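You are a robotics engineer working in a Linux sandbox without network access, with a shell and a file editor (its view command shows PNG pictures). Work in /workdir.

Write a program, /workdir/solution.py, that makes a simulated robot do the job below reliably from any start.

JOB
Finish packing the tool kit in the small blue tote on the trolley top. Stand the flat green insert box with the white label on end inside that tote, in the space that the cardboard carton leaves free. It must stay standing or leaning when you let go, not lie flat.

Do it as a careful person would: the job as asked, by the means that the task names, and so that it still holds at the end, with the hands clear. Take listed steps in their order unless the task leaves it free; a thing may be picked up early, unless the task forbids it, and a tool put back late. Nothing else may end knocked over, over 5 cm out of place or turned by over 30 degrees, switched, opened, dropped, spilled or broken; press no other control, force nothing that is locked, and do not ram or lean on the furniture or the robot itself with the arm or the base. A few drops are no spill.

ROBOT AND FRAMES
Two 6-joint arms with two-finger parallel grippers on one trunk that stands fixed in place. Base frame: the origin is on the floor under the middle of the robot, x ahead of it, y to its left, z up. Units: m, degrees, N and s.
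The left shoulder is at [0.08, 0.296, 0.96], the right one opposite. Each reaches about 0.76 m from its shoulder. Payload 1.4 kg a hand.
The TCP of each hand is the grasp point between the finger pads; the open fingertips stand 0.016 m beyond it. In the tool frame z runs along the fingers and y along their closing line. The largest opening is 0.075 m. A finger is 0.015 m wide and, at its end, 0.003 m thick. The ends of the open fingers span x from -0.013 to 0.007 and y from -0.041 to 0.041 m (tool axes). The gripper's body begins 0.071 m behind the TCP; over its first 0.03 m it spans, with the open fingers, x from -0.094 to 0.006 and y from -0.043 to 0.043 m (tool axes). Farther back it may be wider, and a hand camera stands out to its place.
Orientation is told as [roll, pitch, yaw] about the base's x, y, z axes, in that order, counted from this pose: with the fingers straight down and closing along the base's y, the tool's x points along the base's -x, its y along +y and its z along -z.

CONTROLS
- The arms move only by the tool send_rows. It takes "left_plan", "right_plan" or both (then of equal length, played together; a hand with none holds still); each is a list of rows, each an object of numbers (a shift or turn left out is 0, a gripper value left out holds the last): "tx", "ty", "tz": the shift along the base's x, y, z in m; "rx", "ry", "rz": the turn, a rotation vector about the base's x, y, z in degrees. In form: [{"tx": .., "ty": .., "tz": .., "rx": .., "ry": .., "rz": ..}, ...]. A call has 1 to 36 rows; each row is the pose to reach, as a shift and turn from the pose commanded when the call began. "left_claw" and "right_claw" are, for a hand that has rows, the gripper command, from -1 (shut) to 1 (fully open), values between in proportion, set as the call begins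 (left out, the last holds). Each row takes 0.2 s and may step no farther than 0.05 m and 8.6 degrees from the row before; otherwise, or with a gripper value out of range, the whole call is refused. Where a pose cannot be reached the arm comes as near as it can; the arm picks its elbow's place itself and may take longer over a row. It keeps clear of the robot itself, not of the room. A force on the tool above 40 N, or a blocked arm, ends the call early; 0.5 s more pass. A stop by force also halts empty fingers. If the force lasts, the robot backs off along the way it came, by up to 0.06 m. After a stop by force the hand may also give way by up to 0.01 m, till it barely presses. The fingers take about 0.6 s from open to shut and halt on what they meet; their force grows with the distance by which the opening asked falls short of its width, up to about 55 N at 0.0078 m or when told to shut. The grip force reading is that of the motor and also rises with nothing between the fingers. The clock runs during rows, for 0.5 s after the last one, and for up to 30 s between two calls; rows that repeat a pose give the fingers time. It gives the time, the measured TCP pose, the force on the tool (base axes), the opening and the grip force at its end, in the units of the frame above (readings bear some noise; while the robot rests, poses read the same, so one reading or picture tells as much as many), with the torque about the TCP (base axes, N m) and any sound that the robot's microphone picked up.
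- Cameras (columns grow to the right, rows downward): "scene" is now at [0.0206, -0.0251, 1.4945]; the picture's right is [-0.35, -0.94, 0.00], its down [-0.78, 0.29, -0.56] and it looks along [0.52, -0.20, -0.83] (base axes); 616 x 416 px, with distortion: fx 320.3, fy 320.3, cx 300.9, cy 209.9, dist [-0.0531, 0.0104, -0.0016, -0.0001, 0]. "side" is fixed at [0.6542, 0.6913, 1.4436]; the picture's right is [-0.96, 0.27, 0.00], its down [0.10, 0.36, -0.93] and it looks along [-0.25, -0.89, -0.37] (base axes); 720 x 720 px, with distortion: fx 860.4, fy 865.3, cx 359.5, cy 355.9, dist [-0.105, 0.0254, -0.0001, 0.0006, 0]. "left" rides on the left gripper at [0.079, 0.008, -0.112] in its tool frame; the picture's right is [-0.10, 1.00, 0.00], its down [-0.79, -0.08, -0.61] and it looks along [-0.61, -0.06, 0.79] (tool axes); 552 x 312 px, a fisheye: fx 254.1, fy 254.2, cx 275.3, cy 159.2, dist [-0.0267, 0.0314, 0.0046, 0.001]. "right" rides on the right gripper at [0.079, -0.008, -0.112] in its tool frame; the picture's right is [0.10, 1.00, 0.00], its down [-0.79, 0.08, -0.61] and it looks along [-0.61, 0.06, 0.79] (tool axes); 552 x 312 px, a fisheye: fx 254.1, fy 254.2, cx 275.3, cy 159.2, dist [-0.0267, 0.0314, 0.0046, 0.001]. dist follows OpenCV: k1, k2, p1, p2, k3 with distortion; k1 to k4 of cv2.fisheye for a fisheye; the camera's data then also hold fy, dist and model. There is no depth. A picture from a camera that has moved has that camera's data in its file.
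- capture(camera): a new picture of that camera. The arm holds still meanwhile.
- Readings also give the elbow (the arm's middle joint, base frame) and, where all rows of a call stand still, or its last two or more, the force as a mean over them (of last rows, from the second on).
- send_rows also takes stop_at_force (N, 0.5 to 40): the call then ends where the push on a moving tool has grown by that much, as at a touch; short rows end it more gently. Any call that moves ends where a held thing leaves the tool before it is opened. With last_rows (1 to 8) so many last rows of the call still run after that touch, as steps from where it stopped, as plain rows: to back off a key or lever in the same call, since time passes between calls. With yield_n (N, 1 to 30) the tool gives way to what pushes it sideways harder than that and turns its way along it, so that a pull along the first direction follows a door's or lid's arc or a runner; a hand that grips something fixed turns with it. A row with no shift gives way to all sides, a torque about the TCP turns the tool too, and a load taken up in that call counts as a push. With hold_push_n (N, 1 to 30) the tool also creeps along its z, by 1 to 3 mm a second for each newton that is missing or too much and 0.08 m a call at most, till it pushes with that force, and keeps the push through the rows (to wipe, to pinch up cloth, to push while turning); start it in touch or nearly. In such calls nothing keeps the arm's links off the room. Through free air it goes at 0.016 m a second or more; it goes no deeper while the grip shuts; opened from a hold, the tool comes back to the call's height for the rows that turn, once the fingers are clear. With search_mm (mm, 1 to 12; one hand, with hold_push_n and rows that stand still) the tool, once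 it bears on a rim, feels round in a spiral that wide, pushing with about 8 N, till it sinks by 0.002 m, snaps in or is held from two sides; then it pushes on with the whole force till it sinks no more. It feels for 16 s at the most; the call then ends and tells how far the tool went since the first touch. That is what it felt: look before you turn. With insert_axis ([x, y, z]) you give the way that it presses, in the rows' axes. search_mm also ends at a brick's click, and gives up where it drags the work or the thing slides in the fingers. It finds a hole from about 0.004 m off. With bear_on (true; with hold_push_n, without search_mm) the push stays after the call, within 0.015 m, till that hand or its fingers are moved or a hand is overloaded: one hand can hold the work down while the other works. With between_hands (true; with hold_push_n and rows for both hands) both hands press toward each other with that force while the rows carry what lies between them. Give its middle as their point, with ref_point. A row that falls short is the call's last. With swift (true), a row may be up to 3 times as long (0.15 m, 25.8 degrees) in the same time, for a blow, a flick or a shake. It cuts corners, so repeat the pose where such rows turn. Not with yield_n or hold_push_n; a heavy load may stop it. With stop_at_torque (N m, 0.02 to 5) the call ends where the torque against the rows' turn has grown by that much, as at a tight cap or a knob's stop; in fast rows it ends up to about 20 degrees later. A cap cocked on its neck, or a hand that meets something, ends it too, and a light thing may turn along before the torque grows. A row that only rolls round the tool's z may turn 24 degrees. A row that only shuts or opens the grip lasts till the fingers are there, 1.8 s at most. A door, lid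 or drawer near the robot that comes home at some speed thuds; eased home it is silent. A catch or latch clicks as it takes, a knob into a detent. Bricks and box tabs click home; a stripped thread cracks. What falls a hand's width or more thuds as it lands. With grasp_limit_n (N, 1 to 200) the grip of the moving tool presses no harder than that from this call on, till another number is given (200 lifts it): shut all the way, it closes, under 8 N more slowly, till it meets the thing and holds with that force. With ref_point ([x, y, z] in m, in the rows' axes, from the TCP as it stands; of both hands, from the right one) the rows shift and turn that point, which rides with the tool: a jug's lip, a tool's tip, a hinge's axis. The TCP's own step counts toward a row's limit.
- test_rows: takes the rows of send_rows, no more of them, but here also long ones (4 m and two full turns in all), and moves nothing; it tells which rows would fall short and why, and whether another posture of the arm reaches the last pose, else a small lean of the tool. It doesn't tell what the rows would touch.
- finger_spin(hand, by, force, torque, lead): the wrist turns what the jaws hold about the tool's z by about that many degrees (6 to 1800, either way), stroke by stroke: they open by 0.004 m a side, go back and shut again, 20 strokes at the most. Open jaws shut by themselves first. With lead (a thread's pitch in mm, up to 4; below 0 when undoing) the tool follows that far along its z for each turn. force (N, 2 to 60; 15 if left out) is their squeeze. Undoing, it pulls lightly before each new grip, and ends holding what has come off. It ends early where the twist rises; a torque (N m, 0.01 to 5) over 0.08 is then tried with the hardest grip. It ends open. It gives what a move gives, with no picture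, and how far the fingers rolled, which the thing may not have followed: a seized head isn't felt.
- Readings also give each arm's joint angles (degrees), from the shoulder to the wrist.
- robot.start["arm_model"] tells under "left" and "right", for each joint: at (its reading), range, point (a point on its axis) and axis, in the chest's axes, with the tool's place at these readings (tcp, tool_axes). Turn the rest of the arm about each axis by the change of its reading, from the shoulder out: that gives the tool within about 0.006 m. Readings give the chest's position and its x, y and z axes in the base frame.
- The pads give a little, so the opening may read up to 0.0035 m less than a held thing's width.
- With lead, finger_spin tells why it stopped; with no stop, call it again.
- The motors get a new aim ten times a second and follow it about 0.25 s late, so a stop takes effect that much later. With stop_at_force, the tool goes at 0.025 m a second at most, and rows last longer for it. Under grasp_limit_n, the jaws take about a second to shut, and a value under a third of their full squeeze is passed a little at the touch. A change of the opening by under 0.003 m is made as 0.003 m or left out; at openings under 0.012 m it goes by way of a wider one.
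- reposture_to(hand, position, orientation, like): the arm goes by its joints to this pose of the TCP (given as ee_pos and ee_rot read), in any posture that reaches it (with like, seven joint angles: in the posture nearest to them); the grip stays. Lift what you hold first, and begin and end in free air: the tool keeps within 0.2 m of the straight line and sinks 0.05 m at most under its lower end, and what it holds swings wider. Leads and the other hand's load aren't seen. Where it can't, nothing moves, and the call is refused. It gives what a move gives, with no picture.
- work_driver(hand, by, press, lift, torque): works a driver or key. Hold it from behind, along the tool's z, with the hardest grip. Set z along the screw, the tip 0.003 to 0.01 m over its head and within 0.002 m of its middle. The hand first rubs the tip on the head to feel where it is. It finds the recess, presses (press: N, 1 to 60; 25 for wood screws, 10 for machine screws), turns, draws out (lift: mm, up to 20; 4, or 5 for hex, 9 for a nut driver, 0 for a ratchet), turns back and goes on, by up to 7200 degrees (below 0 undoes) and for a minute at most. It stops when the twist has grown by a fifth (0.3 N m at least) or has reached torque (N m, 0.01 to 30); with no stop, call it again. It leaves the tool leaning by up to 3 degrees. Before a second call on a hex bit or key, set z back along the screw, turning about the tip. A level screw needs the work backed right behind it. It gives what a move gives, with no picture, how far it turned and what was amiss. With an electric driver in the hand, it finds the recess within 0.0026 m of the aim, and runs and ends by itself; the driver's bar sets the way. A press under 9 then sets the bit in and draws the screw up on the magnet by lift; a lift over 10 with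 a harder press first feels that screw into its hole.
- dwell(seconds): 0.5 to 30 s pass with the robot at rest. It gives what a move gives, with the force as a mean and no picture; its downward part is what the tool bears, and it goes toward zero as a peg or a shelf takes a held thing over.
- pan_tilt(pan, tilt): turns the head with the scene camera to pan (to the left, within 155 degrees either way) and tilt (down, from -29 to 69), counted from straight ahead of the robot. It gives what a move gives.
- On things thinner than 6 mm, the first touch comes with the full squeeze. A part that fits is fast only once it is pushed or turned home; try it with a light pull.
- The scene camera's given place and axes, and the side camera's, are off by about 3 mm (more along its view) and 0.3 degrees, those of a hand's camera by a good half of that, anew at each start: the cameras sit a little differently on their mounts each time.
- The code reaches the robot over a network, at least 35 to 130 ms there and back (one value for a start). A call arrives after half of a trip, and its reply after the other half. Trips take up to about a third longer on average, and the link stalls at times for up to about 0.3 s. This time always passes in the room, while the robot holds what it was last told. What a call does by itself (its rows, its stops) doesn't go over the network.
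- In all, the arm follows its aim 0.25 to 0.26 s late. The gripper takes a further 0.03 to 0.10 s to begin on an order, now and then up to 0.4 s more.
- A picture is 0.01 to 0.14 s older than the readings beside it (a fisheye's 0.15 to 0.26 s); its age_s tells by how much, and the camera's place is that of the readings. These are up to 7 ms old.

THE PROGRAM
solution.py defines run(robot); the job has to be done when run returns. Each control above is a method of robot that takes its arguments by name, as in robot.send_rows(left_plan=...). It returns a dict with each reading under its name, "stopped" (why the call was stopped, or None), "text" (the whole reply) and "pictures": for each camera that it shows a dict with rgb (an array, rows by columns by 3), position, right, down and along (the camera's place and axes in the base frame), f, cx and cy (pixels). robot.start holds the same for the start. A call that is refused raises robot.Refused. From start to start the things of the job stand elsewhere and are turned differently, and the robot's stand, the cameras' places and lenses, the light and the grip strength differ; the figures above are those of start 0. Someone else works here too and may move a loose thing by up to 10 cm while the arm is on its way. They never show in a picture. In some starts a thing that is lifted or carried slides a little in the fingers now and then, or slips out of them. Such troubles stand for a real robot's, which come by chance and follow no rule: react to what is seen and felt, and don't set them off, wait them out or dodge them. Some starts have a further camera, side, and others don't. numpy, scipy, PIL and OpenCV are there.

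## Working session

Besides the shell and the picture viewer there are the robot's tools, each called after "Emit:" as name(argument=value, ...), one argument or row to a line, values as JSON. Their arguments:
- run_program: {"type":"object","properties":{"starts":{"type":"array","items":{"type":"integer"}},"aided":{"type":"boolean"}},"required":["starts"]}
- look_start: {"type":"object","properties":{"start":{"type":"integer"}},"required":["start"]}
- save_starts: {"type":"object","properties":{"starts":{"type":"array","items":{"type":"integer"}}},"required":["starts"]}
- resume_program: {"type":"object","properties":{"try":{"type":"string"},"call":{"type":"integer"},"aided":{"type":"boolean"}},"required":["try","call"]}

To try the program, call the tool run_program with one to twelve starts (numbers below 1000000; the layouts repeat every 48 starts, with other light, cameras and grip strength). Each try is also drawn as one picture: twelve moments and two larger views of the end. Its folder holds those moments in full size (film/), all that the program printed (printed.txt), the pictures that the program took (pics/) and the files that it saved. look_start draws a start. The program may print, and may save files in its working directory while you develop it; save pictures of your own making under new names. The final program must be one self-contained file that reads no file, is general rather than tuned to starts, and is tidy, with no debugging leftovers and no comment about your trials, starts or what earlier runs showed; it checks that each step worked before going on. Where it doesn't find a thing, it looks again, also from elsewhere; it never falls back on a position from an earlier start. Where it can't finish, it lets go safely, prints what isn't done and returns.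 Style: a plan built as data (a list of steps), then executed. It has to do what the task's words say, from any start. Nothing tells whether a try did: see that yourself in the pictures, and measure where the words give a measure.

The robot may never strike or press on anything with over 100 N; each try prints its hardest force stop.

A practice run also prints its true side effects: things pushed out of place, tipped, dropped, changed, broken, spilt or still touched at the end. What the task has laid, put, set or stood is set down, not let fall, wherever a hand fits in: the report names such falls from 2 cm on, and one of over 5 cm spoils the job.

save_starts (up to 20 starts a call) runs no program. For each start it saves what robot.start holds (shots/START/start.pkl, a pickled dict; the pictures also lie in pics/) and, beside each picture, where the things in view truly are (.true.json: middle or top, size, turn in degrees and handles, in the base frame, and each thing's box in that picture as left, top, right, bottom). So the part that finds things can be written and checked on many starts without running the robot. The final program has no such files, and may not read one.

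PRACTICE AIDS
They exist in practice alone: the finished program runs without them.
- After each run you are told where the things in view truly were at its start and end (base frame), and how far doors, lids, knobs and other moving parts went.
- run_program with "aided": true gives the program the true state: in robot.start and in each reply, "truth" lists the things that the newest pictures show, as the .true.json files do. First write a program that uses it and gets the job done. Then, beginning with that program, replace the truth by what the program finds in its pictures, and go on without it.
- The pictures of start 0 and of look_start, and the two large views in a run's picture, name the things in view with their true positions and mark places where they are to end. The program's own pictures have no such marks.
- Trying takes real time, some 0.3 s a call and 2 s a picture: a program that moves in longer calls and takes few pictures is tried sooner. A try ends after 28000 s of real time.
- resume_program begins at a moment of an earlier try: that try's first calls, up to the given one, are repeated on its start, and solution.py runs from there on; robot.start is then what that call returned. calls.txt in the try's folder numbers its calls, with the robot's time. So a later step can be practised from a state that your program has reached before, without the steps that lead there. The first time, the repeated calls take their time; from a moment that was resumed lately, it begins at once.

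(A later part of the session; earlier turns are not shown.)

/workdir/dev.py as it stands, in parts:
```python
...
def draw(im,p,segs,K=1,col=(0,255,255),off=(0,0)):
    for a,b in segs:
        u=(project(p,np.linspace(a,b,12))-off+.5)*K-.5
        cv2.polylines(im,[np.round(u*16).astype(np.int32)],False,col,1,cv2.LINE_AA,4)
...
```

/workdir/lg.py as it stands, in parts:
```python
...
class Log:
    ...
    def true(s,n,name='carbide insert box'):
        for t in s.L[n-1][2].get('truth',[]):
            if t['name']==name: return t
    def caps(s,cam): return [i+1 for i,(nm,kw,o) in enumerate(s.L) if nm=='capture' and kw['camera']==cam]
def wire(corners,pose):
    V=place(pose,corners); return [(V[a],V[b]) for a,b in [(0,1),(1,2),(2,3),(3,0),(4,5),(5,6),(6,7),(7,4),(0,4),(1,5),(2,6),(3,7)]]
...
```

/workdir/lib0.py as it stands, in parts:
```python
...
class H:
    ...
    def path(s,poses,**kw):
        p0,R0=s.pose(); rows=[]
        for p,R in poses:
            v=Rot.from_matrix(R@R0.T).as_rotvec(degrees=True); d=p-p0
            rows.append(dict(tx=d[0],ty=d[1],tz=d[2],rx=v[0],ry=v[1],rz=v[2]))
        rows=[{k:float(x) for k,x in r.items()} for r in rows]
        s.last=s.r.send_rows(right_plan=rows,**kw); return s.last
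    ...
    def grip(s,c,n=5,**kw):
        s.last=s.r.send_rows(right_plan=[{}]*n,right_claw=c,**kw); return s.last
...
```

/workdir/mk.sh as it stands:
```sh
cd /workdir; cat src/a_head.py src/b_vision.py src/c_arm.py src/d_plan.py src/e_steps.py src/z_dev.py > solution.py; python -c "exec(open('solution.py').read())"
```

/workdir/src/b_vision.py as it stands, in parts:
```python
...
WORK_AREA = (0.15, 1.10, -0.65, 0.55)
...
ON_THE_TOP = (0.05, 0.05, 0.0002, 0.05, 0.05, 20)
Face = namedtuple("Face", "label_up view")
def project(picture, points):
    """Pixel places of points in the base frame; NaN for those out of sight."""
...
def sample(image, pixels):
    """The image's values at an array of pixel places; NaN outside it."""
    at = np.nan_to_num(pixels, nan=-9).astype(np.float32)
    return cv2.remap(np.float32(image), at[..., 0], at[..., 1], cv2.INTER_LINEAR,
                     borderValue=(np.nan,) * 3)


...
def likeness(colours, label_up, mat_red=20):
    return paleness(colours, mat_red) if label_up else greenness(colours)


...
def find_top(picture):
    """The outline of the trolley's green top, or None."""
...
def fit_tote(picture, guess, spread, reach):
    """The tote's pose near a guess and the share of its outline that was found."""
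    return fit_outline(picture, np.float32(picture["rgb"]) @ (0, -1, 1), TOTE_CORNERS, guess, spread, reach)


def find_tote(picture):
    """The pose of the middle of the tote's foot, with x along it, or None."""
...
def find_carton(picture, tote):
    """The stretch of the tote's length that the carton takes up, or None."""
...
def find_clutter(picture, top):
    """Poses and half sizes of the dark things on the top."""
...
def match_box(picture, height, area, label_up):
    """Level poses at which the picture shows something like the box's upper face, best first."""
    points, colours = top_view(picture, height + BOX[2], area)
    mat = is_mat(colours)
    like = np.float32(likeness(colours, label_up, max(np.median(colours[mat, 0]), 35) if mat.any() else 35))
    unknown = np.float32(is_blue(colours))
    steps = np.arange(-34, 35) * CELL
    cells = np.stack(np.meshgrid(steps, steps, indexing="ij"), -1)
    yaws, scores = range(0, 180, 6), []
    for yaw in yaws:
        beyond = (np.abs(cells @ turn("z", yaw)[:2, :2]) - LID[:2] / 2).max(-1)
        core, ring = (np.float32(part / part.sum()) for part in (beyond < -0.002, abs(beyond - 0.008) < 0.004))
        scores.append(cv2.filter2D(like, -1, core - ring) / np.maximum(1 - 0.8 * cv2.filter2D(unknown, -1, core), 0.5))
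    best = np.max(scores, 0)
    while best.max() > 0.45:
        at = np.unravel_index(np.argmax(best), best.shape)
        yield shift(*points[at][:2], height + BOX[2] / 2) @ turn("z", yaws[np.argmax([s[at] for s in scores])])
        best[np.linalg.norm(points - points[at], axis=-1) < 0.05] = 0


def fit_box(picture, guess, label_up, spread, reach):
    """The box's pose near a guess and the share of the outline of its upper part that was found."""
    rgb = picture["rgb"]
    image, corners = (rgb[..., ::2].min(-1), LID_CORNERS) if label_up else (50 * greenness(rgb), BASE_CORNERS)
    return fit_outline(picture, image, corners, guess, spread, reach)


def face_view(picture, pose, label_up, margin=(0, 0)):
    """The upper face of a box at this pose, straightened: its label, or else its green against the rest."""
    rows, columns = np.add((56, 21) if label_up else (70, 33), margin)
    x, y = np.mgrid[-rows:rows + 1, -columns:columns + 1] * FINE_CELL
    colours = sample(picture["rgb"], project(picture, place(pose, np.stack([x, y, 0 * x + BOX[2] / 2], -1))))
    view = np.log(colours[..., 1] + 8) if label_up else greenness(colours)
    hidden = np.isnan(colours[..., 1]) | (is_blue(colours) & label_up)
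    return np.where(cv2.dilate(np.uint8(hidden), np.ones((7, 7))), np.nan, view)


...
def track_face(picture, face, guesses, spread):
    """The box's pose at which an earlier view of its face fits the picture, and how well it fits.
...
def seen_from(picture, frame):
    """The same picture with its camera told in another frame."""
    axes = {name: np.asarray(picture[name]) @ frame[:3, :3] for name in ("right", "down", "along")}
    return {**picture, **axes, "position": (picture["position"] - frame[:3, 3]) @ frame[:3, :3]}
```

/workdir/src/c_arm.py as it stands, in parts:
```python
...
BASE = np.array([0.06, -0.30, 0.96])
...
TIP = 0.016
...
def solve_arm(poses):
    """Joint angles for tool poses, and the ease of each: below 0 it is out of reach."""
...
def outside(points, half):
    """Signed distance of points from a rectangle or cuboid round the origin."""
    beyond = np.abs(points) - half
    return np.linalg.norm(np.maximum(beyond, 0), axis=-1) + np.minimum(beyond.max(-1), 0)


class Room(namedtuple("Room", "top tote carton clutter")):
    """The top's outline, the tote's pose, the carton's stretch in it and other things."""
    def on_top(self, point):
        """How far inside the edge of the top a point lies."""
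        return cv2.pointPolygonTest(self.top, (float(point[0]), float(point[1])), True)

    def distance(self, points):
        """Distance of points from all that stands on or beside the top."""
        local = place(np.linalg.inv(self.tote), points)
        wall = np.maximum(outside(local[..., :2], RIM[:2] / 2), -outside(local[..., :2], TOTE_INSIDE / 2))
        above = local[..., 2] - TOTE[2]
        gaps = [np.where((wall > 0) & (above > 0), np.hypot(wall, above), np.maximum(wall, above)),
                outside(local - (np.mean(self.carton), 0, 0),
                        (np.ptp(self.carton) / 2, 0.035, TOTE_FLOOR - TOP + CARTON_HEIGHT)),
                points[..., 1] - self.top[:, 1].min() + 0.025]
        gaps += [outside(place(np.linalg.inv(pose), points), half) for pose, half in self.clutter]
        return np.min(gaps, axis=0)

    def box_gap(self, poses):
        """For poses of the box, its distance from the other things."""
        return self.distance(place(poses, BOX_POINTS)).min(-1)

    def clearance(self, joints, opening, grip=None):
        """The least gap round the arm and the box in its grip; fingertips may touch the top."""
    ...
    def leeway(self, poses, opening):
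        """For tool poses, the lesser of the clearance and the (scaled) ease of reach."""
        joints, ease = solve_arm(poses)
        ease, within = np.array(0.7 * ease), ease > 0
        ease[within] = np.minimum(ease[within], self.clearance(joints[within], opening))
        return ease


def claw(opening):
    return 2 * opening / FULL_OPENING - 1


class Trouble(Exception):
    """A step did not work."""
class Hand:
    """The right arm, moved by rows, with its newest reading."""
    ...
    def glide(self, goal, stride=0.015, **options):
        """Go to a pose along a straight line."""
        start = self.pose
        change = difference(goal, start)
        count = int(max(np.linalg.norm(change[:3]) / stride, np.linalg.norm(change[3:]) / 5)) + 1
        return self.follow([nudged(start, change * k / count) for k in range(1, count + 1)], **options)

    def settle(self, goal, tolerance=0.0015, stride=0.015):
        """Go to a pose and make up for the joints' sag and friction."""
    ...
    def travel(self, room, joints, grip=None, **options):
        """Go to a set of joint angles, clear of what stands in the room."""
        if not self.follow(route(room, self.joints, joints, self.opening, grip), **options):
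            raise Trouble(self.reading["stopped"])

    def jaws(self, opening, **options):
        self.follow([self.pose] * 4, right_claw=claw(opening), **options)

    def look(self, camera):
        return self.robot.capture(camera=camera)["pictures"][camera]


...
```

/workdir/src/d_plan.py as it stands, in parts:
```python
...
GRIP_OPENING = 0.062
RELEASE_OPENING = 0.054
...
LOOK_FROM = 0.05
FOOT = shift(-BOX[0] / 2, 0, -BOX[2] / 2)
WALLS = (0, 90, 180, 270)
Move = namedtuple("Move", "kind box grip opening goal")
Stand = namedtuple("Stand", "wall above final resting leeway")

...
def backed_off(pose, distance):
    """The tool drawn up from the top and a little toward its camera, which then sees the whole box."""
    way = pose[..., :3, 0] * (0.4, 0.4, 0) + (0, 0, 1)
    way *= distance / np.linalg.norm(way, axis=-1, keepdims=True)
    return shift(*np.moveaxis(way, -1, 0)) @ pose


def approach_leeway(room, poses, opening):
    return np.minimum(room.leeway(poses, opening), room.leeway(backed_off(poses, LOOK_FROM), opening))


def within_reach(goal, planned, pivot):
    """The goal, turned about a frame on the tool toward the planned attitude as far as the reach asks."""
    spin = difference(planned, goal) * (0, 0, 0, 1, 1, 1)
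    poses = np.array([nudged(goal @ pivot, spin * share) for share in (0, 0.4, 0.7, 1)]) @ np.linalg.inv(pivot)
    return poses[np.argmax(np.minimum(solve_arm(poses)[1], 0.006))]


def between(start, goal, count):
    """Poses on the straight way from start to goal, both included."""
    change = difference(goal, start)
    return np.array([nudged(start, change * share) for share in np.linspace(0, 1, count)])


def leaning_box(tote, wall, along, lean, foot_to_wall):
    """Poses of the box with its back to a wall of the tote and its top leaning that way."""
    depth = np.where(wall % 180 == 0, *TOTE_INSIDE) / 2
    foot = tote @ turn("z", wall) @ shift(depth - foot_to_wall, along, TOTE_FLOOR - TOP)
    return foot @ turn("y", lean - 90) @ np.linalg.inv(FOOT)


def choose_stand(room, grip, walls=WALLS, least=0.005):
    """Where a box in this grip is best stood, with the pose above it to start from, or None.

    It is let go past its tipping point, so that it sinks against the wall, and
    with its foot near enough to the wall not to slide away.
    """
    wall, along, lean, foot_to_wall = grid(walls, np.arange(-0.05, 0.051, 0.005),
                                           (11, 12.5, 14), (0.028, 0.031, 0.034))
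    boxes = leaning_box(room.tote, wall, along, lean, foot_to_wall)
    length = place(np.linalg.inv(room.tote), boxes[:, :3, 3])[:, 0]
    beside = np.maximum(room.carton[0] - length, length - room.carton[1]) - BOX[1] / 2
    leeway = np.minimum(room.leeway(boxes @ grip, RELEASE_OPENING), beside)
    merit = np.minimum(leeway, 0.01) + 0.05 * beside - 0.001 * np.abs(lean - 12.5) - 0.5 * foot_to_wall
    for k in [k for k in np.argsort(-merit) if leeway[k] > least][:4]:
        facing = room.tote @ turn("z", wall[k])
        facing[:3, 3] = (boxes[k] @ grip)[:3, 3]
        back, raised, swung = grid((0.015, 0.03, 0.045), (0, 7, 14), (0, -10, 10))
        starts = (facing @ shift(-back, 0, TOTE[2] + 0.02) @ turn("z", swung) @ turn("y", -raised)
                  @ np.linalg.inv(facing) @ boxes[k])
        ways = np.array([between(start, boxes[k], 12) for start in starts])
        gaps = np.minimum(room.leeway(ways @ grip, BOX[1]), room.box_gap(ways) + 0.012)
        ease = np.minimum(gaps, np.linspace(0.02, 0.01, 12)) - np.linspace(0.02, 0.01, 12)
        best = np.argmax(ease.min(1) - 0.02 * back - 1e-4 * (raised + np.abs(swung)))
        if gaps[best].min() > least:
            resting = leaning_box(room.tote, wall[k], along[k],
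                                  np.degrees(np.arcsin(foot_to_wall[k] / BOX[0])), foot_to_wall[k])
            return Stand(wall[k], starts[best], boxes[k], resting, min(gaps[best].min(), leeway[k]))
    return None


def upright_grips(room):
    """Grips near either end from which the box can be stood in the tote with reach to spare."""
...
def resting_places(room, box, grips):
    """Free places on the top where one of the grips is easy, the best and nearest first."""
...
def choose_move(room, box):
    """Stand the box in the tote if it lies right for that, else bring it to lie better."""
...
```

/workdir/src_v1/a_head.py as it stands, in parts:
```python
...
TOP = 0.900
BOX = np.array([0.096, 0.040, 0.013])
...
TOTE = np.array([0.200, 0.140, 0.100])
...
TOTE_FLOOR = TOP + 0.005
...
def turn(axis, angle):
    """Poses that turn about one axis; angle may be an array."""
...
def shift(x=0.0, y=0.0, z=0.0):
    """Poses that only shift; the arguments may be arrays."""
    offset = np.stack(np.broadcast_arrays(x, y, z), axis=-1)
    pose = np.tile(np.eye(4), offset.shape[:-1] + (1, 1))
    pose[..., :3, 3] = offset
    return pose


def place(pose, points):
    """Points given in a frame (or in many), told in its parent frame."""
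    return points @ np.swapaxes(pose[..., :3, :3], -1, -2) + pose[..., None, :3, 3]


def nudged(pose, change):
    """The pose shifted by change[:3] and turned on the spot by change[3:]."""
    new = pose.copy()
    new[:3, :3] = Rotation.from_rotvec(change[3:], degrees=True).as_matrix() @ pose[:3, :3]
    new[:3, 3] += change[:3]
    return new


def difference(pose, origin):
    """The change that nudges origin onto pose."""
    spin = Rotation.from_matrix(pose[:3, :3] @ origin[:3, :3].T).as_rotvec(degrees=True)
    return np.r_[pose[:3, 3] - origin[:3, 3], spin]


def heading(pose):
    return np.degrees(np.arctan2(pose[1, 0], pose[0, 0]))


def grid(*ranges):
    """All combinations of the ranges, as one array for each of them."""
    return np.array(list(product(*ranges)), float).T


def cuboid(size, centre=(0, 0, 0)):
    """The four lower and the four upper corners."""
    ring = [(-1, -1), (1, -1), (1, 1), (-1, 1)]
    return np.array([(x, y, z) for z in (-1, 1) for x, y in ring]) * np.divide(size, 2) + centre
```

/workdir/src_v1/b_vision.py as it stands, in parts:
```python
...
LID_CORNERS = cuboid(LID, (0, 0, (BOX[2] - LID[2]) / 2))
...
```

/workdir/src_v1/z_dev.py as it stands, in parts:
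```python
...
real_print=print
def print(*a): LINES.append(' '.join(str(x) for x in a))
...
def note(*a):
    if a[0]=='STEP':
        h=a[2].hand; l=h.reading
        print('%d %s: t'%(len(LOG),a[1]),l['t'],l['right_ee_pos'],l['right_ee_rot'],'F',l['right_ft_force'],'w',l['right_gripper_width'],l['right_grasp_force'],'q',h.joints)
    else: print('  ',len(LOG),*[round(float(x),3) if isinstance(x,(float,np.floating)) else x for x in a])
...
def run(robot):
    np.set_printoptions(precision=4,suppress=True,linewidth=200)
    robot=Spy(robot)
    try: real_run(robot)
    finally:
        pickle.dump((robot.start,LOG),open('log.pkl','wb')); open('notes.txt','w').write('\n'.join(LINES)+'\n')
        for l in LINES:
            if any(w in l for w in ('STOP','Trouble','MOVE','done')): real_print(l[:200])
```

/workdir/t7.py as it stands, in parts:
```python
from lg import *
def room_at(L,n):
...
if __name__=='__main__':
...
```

```bash
cd /workdir && python - <<'EOF'
s=open('src/b_vision.py').read()
s=s.replace('''def face_view(''','''def find_box(picture, room):
    """The pose of the box where it lies flat on the top, and whether its label is up; or None."""
    for label_up in (True, False):
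        for guess in match_box(picture, TOP, WORK_AREA, label_up):
            if room.on_top(guess[:2, 3]) > 0 and room.box_gap(guess) > -0.006:
                pose, share = fit_box(picture, guess, label_up, ON_THE_TOP, 4 + 2 / np.linalg.norm(picture["position"] - guess[:3, 3]))
                if share > 0.6:
                    return pose, label_up
    return None


def shows_box(picture, poses):
    """Whether the picture shows the upper half of the box's face at one of these poses."""
    x, y = grid(np.linspace(0, 0.042, 12), np.linspace(-0.013, 0.013, 7))
    colours = sample(picture["rgb"], project(picture, place(poses, np.c_[x, y, 0 * x + BOX[2] / 2])))
    return max(likeness(colours, label_up).mean(-1).max() for label_up in (True, False)) > 0.7


def face_view(''',1)
open('src/b_vision.py','w').write(s)

s=open('src/d_plan.py').read()
s=s.replace('"Stand", "wall above final resting leeway"','"Stand", "wall above final leeway"')
s=s.replace('''            resting = leaning_box(room.tote, wall[k], along[k],
                                  np.degrees(np.arcsin(foot_to_wall[k] / BOX[0])), foot_to_wall[k])
            return Stand(wall[k], starts[best], boxes[k], resting, min(gaps[best].min(), leeway[k]))
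''','''            return Stand(wall[k], starts[best], boxes[k], min(gaps[best].min(), leeway[k]))
''')
s=s.replace('''def choose_stand(''','''def resting_boxes(room, wall):
    """The poses in which the box stands on end beside the carton, leaning on this wall."""
    along, lean = grid(np.arange(-0.08, 0.081, 0.004), (8, 14, 20, 26))
    boxes = leaning_box(room.tote, wall, along, lean, BOX[0] * np.sin(np.radians(lean)))
    return boxes[room.box_gap(boxes) > -0.004]


def choose_stand(''',1)
open('src/d_plan.py','w').write(s)
EOF
cat > src/e_steps.py <<'EOF'
# --------------------------------------------------------------- the steps

PARK = np.array([-6.0, -28, 85, 75, 90, 0])
HEAD_VIEWS = [(-15, 48), (-32, 44), (5, 52)]
LOOKOUTS = np.array([(-22, 18, 85, 10, 62, -105), (0, 20, 65, 40, 90, -95)])
GRIP_FORCE = 20
IN_SIGHT = (0.02, 0.02, 0.008, 4, 4, 10)
SEEN_AGAIN = (0.006, 0.006, 0.006, 1.5, 1.5, 3)
IN_THE_FINGERS = (0.012, 0.002, 0.008, 2, 15, 4)
HALF_HIDDEN = (0.012, 0.002, 0.004, 0.05, 0.05, 0.05)
READING_ERROR = (0.012, 0.012, 0.012, 5, 5, 5)
LIKE = 0.6
ROUNDS = 20

Step = namedtuple("Step", "title action arguments", defaults=[()])


class Job:
    """What is known of the work place, and the steps that act on it."""

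    def __init__(self, robot):
        self.robot, self.hand = robot, Hand(robot)
        self.room = self.box = self.label_up = self.move = None
        self.seen = self.face = self.grip = self.stand = self.way_out = None
        self.holding = self.done = False

    def park(self):
        hand = self.hand
        if self.room is None and hand.pose[2, 3] < TOP + 0.1:
            hand.glide(shift(-0.02, 0, TOP + 0.1 - hand.pose[2, 3]) @ hand.pose, 0.03)
        hand.travel(self.room, PARK)

    def views(self):
        """Pictures of the top from the head and then from the hand; those from the head renew the room."""
        for pan, tilt in HEAD_VIEWS:
            self.robot.pan_tilt(pan=pan, tilt=tilt)
            picture = self.hand.look("scene")
            top, tote = find_top(picture), find_tote(picture)
            carton = tote is not None and find_carton(picture, tote)
            if top is not None and carton:
                self.room = Room(top, tote, carton, find_clutter(picture, top))
                yield picture
        for joints in LOOKOUTS if self.room else []:
            x, y, _ = self.room.tote[:3, 3] - BASE
            self.hand.travel(self.room, joints + (np.degrees(np.arctan2(y, x)), 0, 0, 0, 0, 0), right_claw=1)
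            picture = self.hand.look("right")
            tote, share = fit_tote(picture, self.room.tote, READING_ERROR, 30)
            note('lookout', share, difference(tote, self.room.tote))
            yield seen_from(picture, tote @ np.linalg.inv(self.room.tote)) if share > 0.5 else picture

    def survey(self):
        for picture in self.views():
            if self.stand and shows_box(picture, resting_boxes(self.room, self.stand.wall)):
                self.done = True
                return
            found = find_box(picture, self.room)
            if found:
                self.box, self.label_up = found
                self.move = choose_move(self.room, self.box)
                return
        raise Trouble("the box or the tote is not to be seen")

    def go_over(self, move):
        self.hand.travel(self.room, solve_arm(backed_off(move.box @ move.grip, LOOK_FROM))[0],
                         right_claw=claw(move.opening))

    def sight(self, move):
        """Find the box with the hand's camera and remember the look of its face."""
        picture = self.hand.look("right")
        x, y, z = move.box[:3, 3]
        guesses = [move.box]
        for guess in match_box(picture, z - BOX[2] / 2, (x - 0.12, x + 0.12, y - 0.12, y + 0.12), self.label_up):
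            guesses.append(guess if guess[:3, 0] @ move.box[:3, 0] > 0 else guess @ turn("z", 180))
        self.seen, share = max((fit_box(picture, guess, self.label_up, IN_SIGHT, 10) for guess in guesses),
                               key=lambda fit: fit[1])
        moved = difference(self.seen, move.box)
        note('sight', share, moved)
        if share < 0.6 or np.linalg.norm(moved[:3]) > 0.03 or np.linalg.norm(moved[3:]) > 15:
            raise Trouble("the box is not where it was")
        self.face = Face(self.label_up, face_view(picture, self.seen, self.label_up))

    def close_in(self, move, distance, tolerance):
        """Bring the fingers to a distance from their place on the box and see the box from there."""
        hand = self.hand
        goal = backed_off(self.seen @ move.grip, distance)
        hand.settle(within_reach(goal, move.box @ move.grip, shift(z=TIP)), tolerance)
        seen, fit = track_face(hand.look("right"), self.face, [self.seen], SEEN_AGAIN)
        note('miss', fit, (np.linalg.inv(seen) @ hand.pose @ shift(z=TIP) - move.grip @ shift(z=TIP))[:3, 3], difference(seen, move.box))
        if fit < LIKE or np.linalg.norm((seen - self.seen)[:3, 3]) > 0.015:
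            raise Trouble("the box is not where it was")
        self.seen, self.grip = seen, np.linalg.inv(seen) @ hand.pose

    def straddle(self, move):
        for _ in range(3):
            self.close_in(move, 0, 0.0015)
            miss = np.abs(((self.grip - move.grip) @ shift(z=TIP))[:3, 3])
            if np.all(miss < (0.004, 0.004, 0.002)):
                return
        if np.any(miss > (0.008, 0.008, 0.005)):
            raise Trouble("the fingers do not get to the box")

    def drag(self, move):
        hand = self.hand
        hand.settle(within_reach(self.seen @ move.grip, move.box @ move.grip, shift(z=TIP)), 0.002)
        hand.glide(shift(z=-0.011) @ hand.pose, 0.004)
        note('pressed', hand.pose[:3, 3], hand.reading['right_ft_force'])
        hand.glide(shift(*(move.goal - move.box)[:2, 3], -0.003) @ hand.pose, 0.008)

    def holds(self):
        return self.holding and abs(self.hand.opening - BOX[1]) < 0.005

    def check_hold(self):
        if not self.holds():
            raise Trouble("the box is not in the fingers")

    def grasp(self):
        self.hand.jaws(0, grasp_limit_n=GRIP_FORCE)
        self.holding = True
        self.check_hold()

    def lift(self):
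        self.hand.settle(backed_off(self.hand.pose, 0.022), 0.008, 0.01)
        self.check_hold()

    def measure_grip(self):
        """See how the box sits in the fingers, where it may have slid; returns the picture."""
        self.check_hold()
        picture = self.hand.look("right")
        near, held = seen_from(picture, self.hand.pose), np.linalg.inv(self.grip)
        if np.isfinite(face_view(near, held, self.label_up)).mean() > 0.7:
            held, fit = track_face(near, self.face, turn("y", (0, -15, 15, -30, 30)) @ held, IN_THE_FINGERS)
        else:
            held, fit = track_face(near, self.face, [held], HALF_HIDDEN)
        note('held', fit, difference(held, np.linalg.inv(self.grip)), np.linalg.inv(held)[:3, 3], np.isfinite(face_view(near, held, self.label_up)).mean())
        if fit < LIKE:
            raise Trouble("the box has turned in the fingers")
        self.grip = np.linalg.inv(held)
        return picture

    def check_grip(self):
        self.measure_grip()
        if (self.grip @ shift(z=TIP))[2, 3] > 0:
            raise Trouble("the box has slid to the fingertips")

    def carry(self, goal):
        """Bring the box just over a place on the top, keeping it low where the way is free."""
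        hand = self.hand
        over = self.laid(goal, 0.018)
        joints, ease = solve_arm(between(hand.pose, over, 25))
        if (ease.min() > 0 and np.abs(np.diff(joints, axis=0)).max() < 20
                and self.room.clearance(joints[3:], BOX[1], self.grip).min() > 0.008):
            hand.glide(over)
        else:
            hand.travel(self.room, solve_arm(over)[0], self.grip)
        self.check_hold()

    def laid(self, goal, height):
        """The tool's pose with the box as flat as may be and its lowest corner at height over a place."""
        pose = within_reach(goal @ self.grip, goal @ self.move.grip, np.linalg.inv(self.grip))
        lowest = place(pose @ np.linalg.inv(self.grip), cuboid(BOX))[:, 2].min()
        return shift(z=TOP + height + (self.seen - self.move.box)[2, 3] - lowest) @ pose

    def set_down(self, goal):
        self.hand.settle(self.laid(goal, 0.012), 0.003)
        self.hand.glide(shift(z=-0.015) @ self.hand.pose, 0.005)

    def sink(self):
        """Lower the box where it is until it bears on something."""
        lowest = place(self.hand.pose @ np.linalg.inv(self.grip), cuboid(BOX))[:, 2].min()
        self.hand.glide(shift(z=TOP - lowest) @ self.hand.pose, 0.005, stop_at_force=20)

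    def let_go(self, opening):
        self.hand.jaws(opening)
        self.holding = False

    def back_off(self):
        self.hand.glide(backed_off(self.hand.pose, LOOK_FROM))

    def plan_stand(self, walls, least):
        stand = choose_stand(self.room, self.grip, walls, least)
        if stand is None:
            raise Trouble("the box cannot be stood from this grip")
        self.stand = stand
        f = np.linalg.inv(self.room.tote) @ stand.final
        note('stand', stand.wall, stand.leeway, (f @ FOOT)[:2, 3], np.degrees(np.arccos(f[2, 2])))

    def tip_upright(self):
        self.plan_stand(WALLS, 0.003)
        self.hand.travel(self.room, solve_arm(self.stand.above @ self.grip)[0], self.grip)
        self.way_out = self.hand.pose
        self.measure_grip()

    def check_tote(self):
        picture = self.hand.look("scene")
        tote, share = fit_tote(picture, self.room.tote, ON_THE_TOP, 5)
        carton = self.room.carton + (find_carton(picture, tote) or ())
        note('check tote', share, difference(tote, self.room.tote), carton)
        if share < 0.35:
            raise Trouble("the tote is not where it was")
        self.room = self.room._replace(carton=(min(carton), max(carton)))

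    def lower(self, share):
        """Lower the box part of the way, then see where the tote truly is from the hand."""
        self.plan_stand([self.stand.wall], 0)
        box = nudged(self.stand.above, share * difference(self.stand.final, self.stand.above))
        self.hand.settle(box @ self.grip, 0.006, 0.01)
        tote, fit = fit_tote(self.measure_grip(), self.room.tote, READING_ERROR, 45)
        note('tote', fit, difference(tote, self.room.tote))
        if fit > 0.6:
            self.room = self.room._replace(tote=tote)

    def foot_height(self):
        foot = np.linalg.inv(self.room.tote) @ self.hand.pose @ np.linalg.inv(self.grip) @ FOOT
        return foot[2, 3] - (TOTE_FLOOR - TOP)

    def touch_down(self):
        self.plan_stand([self.stand.wall], 0)
        self.hand.settle(shift(z=0.008) @ self.stand.final @ self.grip, 0.003, 0.01)
        for _ in range(2):
            if self.foot_height() > 0.001:
                self.hand.glide(shift(z=-0.002 - self.foot_height()) @ self.hand.pose, 0.005)
        self.check_hold()
        b = np.linalg.inv(self.room.tote) @ self.hand.pose @ np.linalg.inv(self.grip)
        note('down', (b @ FOOT)[:3, 3], np.degrees(np.arccos(b[2, 2])))
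        self.hand.look("right")

    def draw_out(self):
        hand = self.hand
        hand.glide(hand.pose @ shift(z=-0.03), 0.008)
        hand.glide(shift(z=0.07) @ hand.pose @ shift(z=-0.02))
        self.way_out = None

    def rise(self):
        if self.way_out is not None:
            self.hand.glide(self.way_out, 0.01)
            self.way_out = None


def plan_for(move):
    """The steps of one move."""
    reach = [Step("go over the box", Job.go_over, [move]),
             Step("find it with the hand's camera", Job.sight, [move]),
             Step("close in on it", Job.close_in, [move, 0.022, 0.004])]
    pick = reach + [Step("bring the fingers round it", Job.straddle, [move]),
                    Step("grasp the box", Job.grasp),
                    Step("lift it", Job.lift)]
    if move.kind == "drag":
        return reach + [Step("drag the box nearer", Job.drag, [move]), Step("back off", Job.back_off)]
    if move.kind == "carry":
        return pick + laying_plan(move.goal)
    return pick + [Step("check the grip", Job.check_grip),
                   Step("tip it upright over the tote", Job.tip_upright),
                   Step("check the tote", Job.check_tote),
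                   Step("dip its foot into the tote", Job.lower, [0.35]),
                   Step("lower it further", Job.lower, [0.6]),
                   Step("set its foot on the floor", Job.touch_down),
                   Step("let it lean on the wall", Job.let_go, [RELEASE_OPENING]),
                   Step("draw the hand out", Job.draw_out)]


def laying_plan(goal):
    return [Step("carry the box to a free place", Job.carry, [goal]),
            Step("set it down", Job.set_down, [goal]),
            Step("let go", Job.let_go, [GRIP_OPENING]),
            Step("back off", Job.back_off)]


def recovery_plan(job):
    """The steps that free the hand after a trouble, with the box set down first if it is held."""
    rise = [Step("rise out of the tote", Job.rise)]
    if job.holds():
        here = job.hand.pose @ np.linalg.inv(job.grip) if job.way_out is None else job.move.box
        places = resting_places(job.room, here, upright_grips(job.room))
        fitting = places[approach_leeway(job.room, places @ job.move.grip, GRIP_OPENING) > 0.012]
        return rise + laying_plan(fitting[0] if len(fitting) else job.move.box)
    release = [Step("open the fingers", Job.let_go, [RELEASE_OPENING])] if job.holding else []
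    return release + (rise if job.way_out is not None else [Step("back off", Job.back_off)])


LOOKING_PLAN = [Step("move the arm out of the view", Job.park),
                Step("find the box and a move for it", Job.survey)]

LETTING_GO_PLAN = [Step("lower the box where it is", Job.sink),
                   Step("let go", Job.let_go, [RELEASE_OPENING]),
                   Step("back off", Job.back_off)]


def execute(job, plan):
    """Run the steps up to the first that fails; tells whether all worked."""
    for title, action, arguments in plan:
        try:
            action(job, *arguments)
            note('STEP', title, job)
        except (Trouble, job.robot.Refused) as trouble:
            print(f"Trouble: could not {title}: {trouble}")
            job.hand.look("scene"); job.hand.look("right")
            return False
    return True


def run(robot):
    job = Job(robot)
    for _ in range(ROUNDS):
        if not execute(job, LOOKING_PLAN) or job.done:
            break
        move = job.move
        note('MOVE', move.kind, job.label_up, move.box[:2, 3], heading(move.box), move.grip[:3, 3], move.grip[:3, 2], move.goal is not None and move.goal[:2, 3])
        if execute(job, plan_for(job.move)):
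            continue
        if not any(execute(job, recovery_plan(job)) for _ in range(3)) and job.holding:
            execute(job, LETTING_GO_PLAN)
    print("The job is done." if job.done else "Not done: the box does not stand in the tote.")


EOF
sh mk.sh && python - <<'EOF'
import sys; sys.argv=['x']
exec(open('/workdir/t7.py').read().split("if __name__")[0])
for run in ('011_start2','011_start3','011_start6','011_start8','011_start7','007_start0','007_start10','007_start11','011_start5'):
    L=Log(run); n=L.caps('scene')[-1]
    try: p,room=room_at(L,n)
    except Exception as e: print(run,e); continue
    poses=resting_boxes(room,270)
    x, y = grid(np.linspace(0, 0.042, 12), np.linspace(-0.013, 0.013, 7))
    colours = sample(p["rgb"], project(p, place(poses, np.c_[x, y, 0 * x + BOX[2] / 2])))
    f=find_box(p,room); t=L.true(n)
    print(run,len(poses),[likeness(colours,u).mean(-1).max().round(2) for u in (True,False)],f and (f[0][:2,3],f[1]),t and (t['centre'],t['tilt']))
EOF
```

```text
011_start2 124 [np.float32(1.0), np.float32(0.0)] (array([0.6874, 0.003 ]), True) ([0.648, 0.004, 0.953], 76)
011_start3 122 [np.float32(1.0), np.float32(0.0)] (array([0.6056, 0.0109]), True) ([0.546, 0.008, 0.953], 73)
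011_start6 122 [np.float32(1.0), np.float32(0.0)] (array([0.6691, 0.0194]), True) ([0.597, 0.013, 0.953], 75)
011_start8 122 [np.float32(1.0), np.float32(0.0)] (array([ 0.6563, -0.0469]), True) ([0.589, -0.049, 0.951], 64)
011_start7 124 [np.float32(0.0), np.float32(0.0)] (array([ 0.6489, -0.1472]), True) ([0.634, -0.222, 0.906], 180)
007_start0 122 [np.float32(0.0), np.float32(0.0)] None ([0.534, 0.002, 0.911], 180)
007_start10 122 [np.float32(0.0), np.float32(0.0)] None ([0.534, -0.043, 0.911], 180)
007_start11 122 [np.float32(0.0), np.float32(0.0)] None ([0.483, 0.009, 0.911], 180)
011_start5 124 [np.float32(0.0), np.float32(0.0)] None ([0.413, -0.216, 0.913], 4)
```

```bash
cd /workdir && cat > t9.py <<'EOF'
from t7 import *
L=Log('011_start7'); n=L.caps('scene')[-1]; p,room=room_at(L,n)
im=dev.big(p,4)
for up in (True,False):
  for g in match_box(p,TOP,WORK_AREA,up):
    if room.on_top(g[:2,3])>0:
        f,s=fit_box(p,g,up,ON_THE_TOP,6); print(up,g[:2,3],heading(g),room.box_gap(g),f[:2,3],heading(f),s)
        dev.draw(im,p,wire(LID_CORNERS,g)[4:8],4,(0,0,255)); dev.draw(im,p,wire(LID_CORNERS,f)[4:8],4)
cv2.imwrite('pics/m.png',im[300:1000,600:1600])
EOF
python t9.py
```

```text
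True [ 0.67  -0.144] 90.0 0.0013091218097263796 [ 0.6752 -0.153 ] 88.75237651185746 0.4375
True [0.686 0.342] 72.0 0.2705502013027451 [0.6935 0.3353] 75.22927997303863 0.515625
True [0.658 0.226] 78.0 0.15511214019177672 [0.6671 0.2304] 76.57936934504292 0.515625
True [0.878 0.138] 168.0 0.15602106729058943 [0.874 0.147] 165.23296420087522 0.515625
False [ 0.638 -0.23 ] 168.0 0.011886644679514058 [ 0.6407 -0.2303] 161.9372083000407 0.6515151515151515
False [ 0.686 -0.216] 54.0 0.0035319305934022466 [ 0.6762 -0.2071] 71.60261462235717 0.36363636363636365
```

View /workdir/pics/m.png

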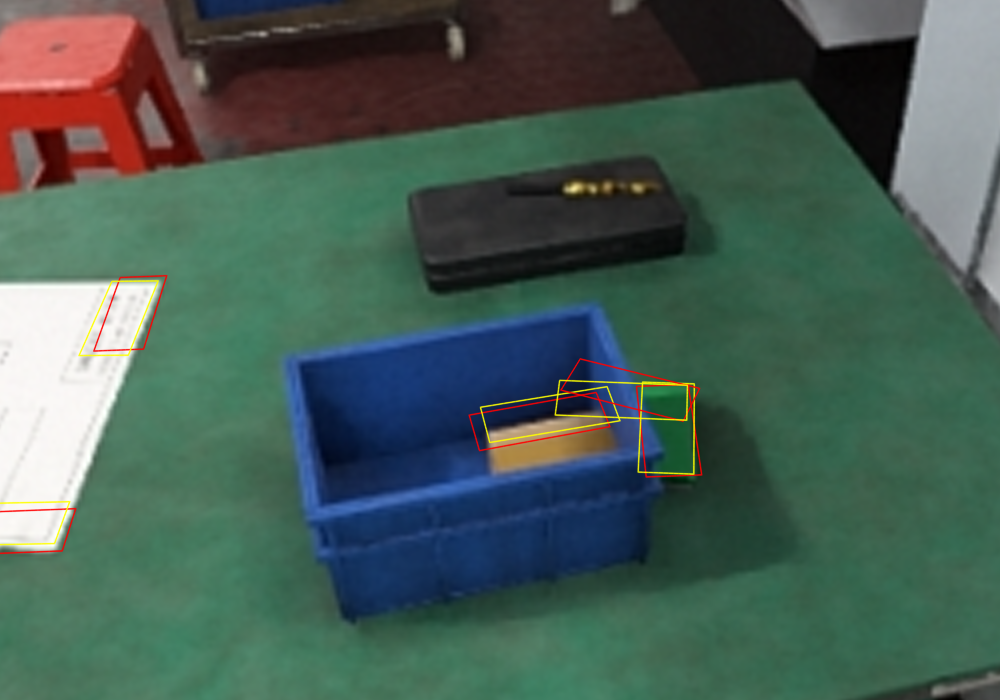

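```bash
cd /workdir && python - <<'EOF'
s=open('src/b_vision.py').read()
a=s.index('def find_box('); b=s.index('def shows_box(')
s=s[:a]+'''def find_box(picture, room):
    """The pose of the box where it lies flat on the top, and whether its label is up; or None."""
    for label_up in (True, False):
        for guess in match_box(picture, TOP, WORK_AREA, label_up):
            ray = np.linspace(guess[:3, 3], picture["position"], 200)
            if room.on_top(guess[:2, 3]) > 0 and room.box_gap(guess) > -0.006 and room.distance(ray).min() > 0.002:
                pose, share = fit_box(picture, guess, label_up, ON_THE_TOP, 0.012 * picture["f"] / np.linalg.norm(ray[-1] - ray[0]))
                if share > 0.6:
                    return pose, label_up
    return None


'''+s[b:]
s=s.replace("while best.max() > 0.45:","while best.max() > 0.6:")
open('src/b_vision.py','w').write(s)
EOF
cat > t13.py <<'EOF'
from t7 import *
import glob,os,re
exec(open('src/b_vision.py').read().replace("while best.max() > 0.6:","while best.max() > 0.4:").replace("        yield shift(*points[at]","        SC.append(best.max()); yield shift(*points[at]"))
for run in sorted(glob.glob('runs/'+sys.argv[1]+'_*')):
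    run=os.path.basename(run); L=Log(run); out=[]
    for n in L.caps('scene'):
        if L.L[n-2][0]!='pan_tilt': continue
        try: p,room=room_at(L,n)
        except Exception as e: out.append('%d noroom'%n); continue
        SC=[]; f=find_box(p,room); t=L.true(n)
        if f is None: out.append('%d None(%s)'%(n,t and t['tilt']))
        else: out.append('%d %.2f e%.0f'%(n,SC[-1],1e3*np.linalg.norm(f[0][:2,3]-t['centre'][:2])))
    print(run,' | '.join(out[:9]))
EOF
python t13.py 011
```

```text
011_start0 4 1.00 e6 | 21 1.00 e5 | 45 1.00 e5 | 78 1.00 e6 | 103 1.00 e5 | 134 1.00 e6 | 159 1.00 e6 | 188 1.00 e5 | 217 1.00 e5
011_start1 3 1.00 e8 | 13 1.00 e5 | 31 1.00 e4 | 70 1.00 e3 | 106 1.00 e4 | 144 1.00 e3 | 181 1.00 e4 | 218 1.00 e3 | 256 1.00 e3
011_start2 4 0.99 e7 | 16 0.99 e8 | 35 1.00 e4 | 72 1.00 e4 | 102 1.00 e4 | 142 1.00 e4 | 169 None(76)
011_start3 3 1.00 e3 | 23 1.00 e3 | 48 0.69 e2
011_start4 3 1.00 e5 | 24 1.00 e5 | 34 1.00 e5 | 62 None(15) | 64 0.72 e223
011_start5 4 0.99 e1 | 19 0.99 e1 | 43 0.99 e2 | 66 1.00 e3 | 88 1.00 e3 | 113 1.00 e2 | 135 1.00 e2 | 157 1.00 e2 | 182 1.00 e2
011_start6 4 0.97 e9 | 16 1.00 e8 | 41 1.00 e8 | 62 1.00 e7 | 85 1.00 e8 | 108 1.00 e7 | 138 0.71 e13
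011_start7 4 1.00 e10 | 29 1.00 e9 | 48 1.00 e9 | 66 0.85 e11
011_start8 4 0.97 e6 | 17 0.97 e6 | 30 0.97 e6 | 42 0.96 e6 | 55 0.97 e6 | 91 0.99 e6 | 112 1.00 e5 | 156 0.81 e15
011_start9 4 1.00 e8 | 17 0.99 e9
```

```bash
cd /workdir && python - <<'EOF'
s=open('src/b_vision.py').read()
s=s.replace("while best.max() > 0.6:","while best.max() > 0.72:")
s=s.replace("            if room.on_top(guess[:2, 3]) > 0 and room.box_gap(guess) > -0.006 and room.distance(ray).min() > 0.002:",
"            if room.on_top(ray[0]) > 0 and not room.in_tote(ray[0]) and room.distance(ray).min() > 0.002:")
open('src/b_vision.py','w').write(s)
s=open('src/c_arm.py').read()
s=s.replace('''    def distance(self, points):''','''    def in_tote(self, point):
        return outside(place(np.linalg.inv(self.tote), point[None])[0, :2], TOTE[:2] / 2) < 0

    def distance(self, points):''')
open('src/c_arm.py','w').write(s)
s=open('src/z_dev.py').read()
s=s.replace("real_print(l[:200])","real_print(l[:110])")
open('src/z_dev.py','w').write(s)
EOF
sh mk.sh
```

```text
(no output)
```

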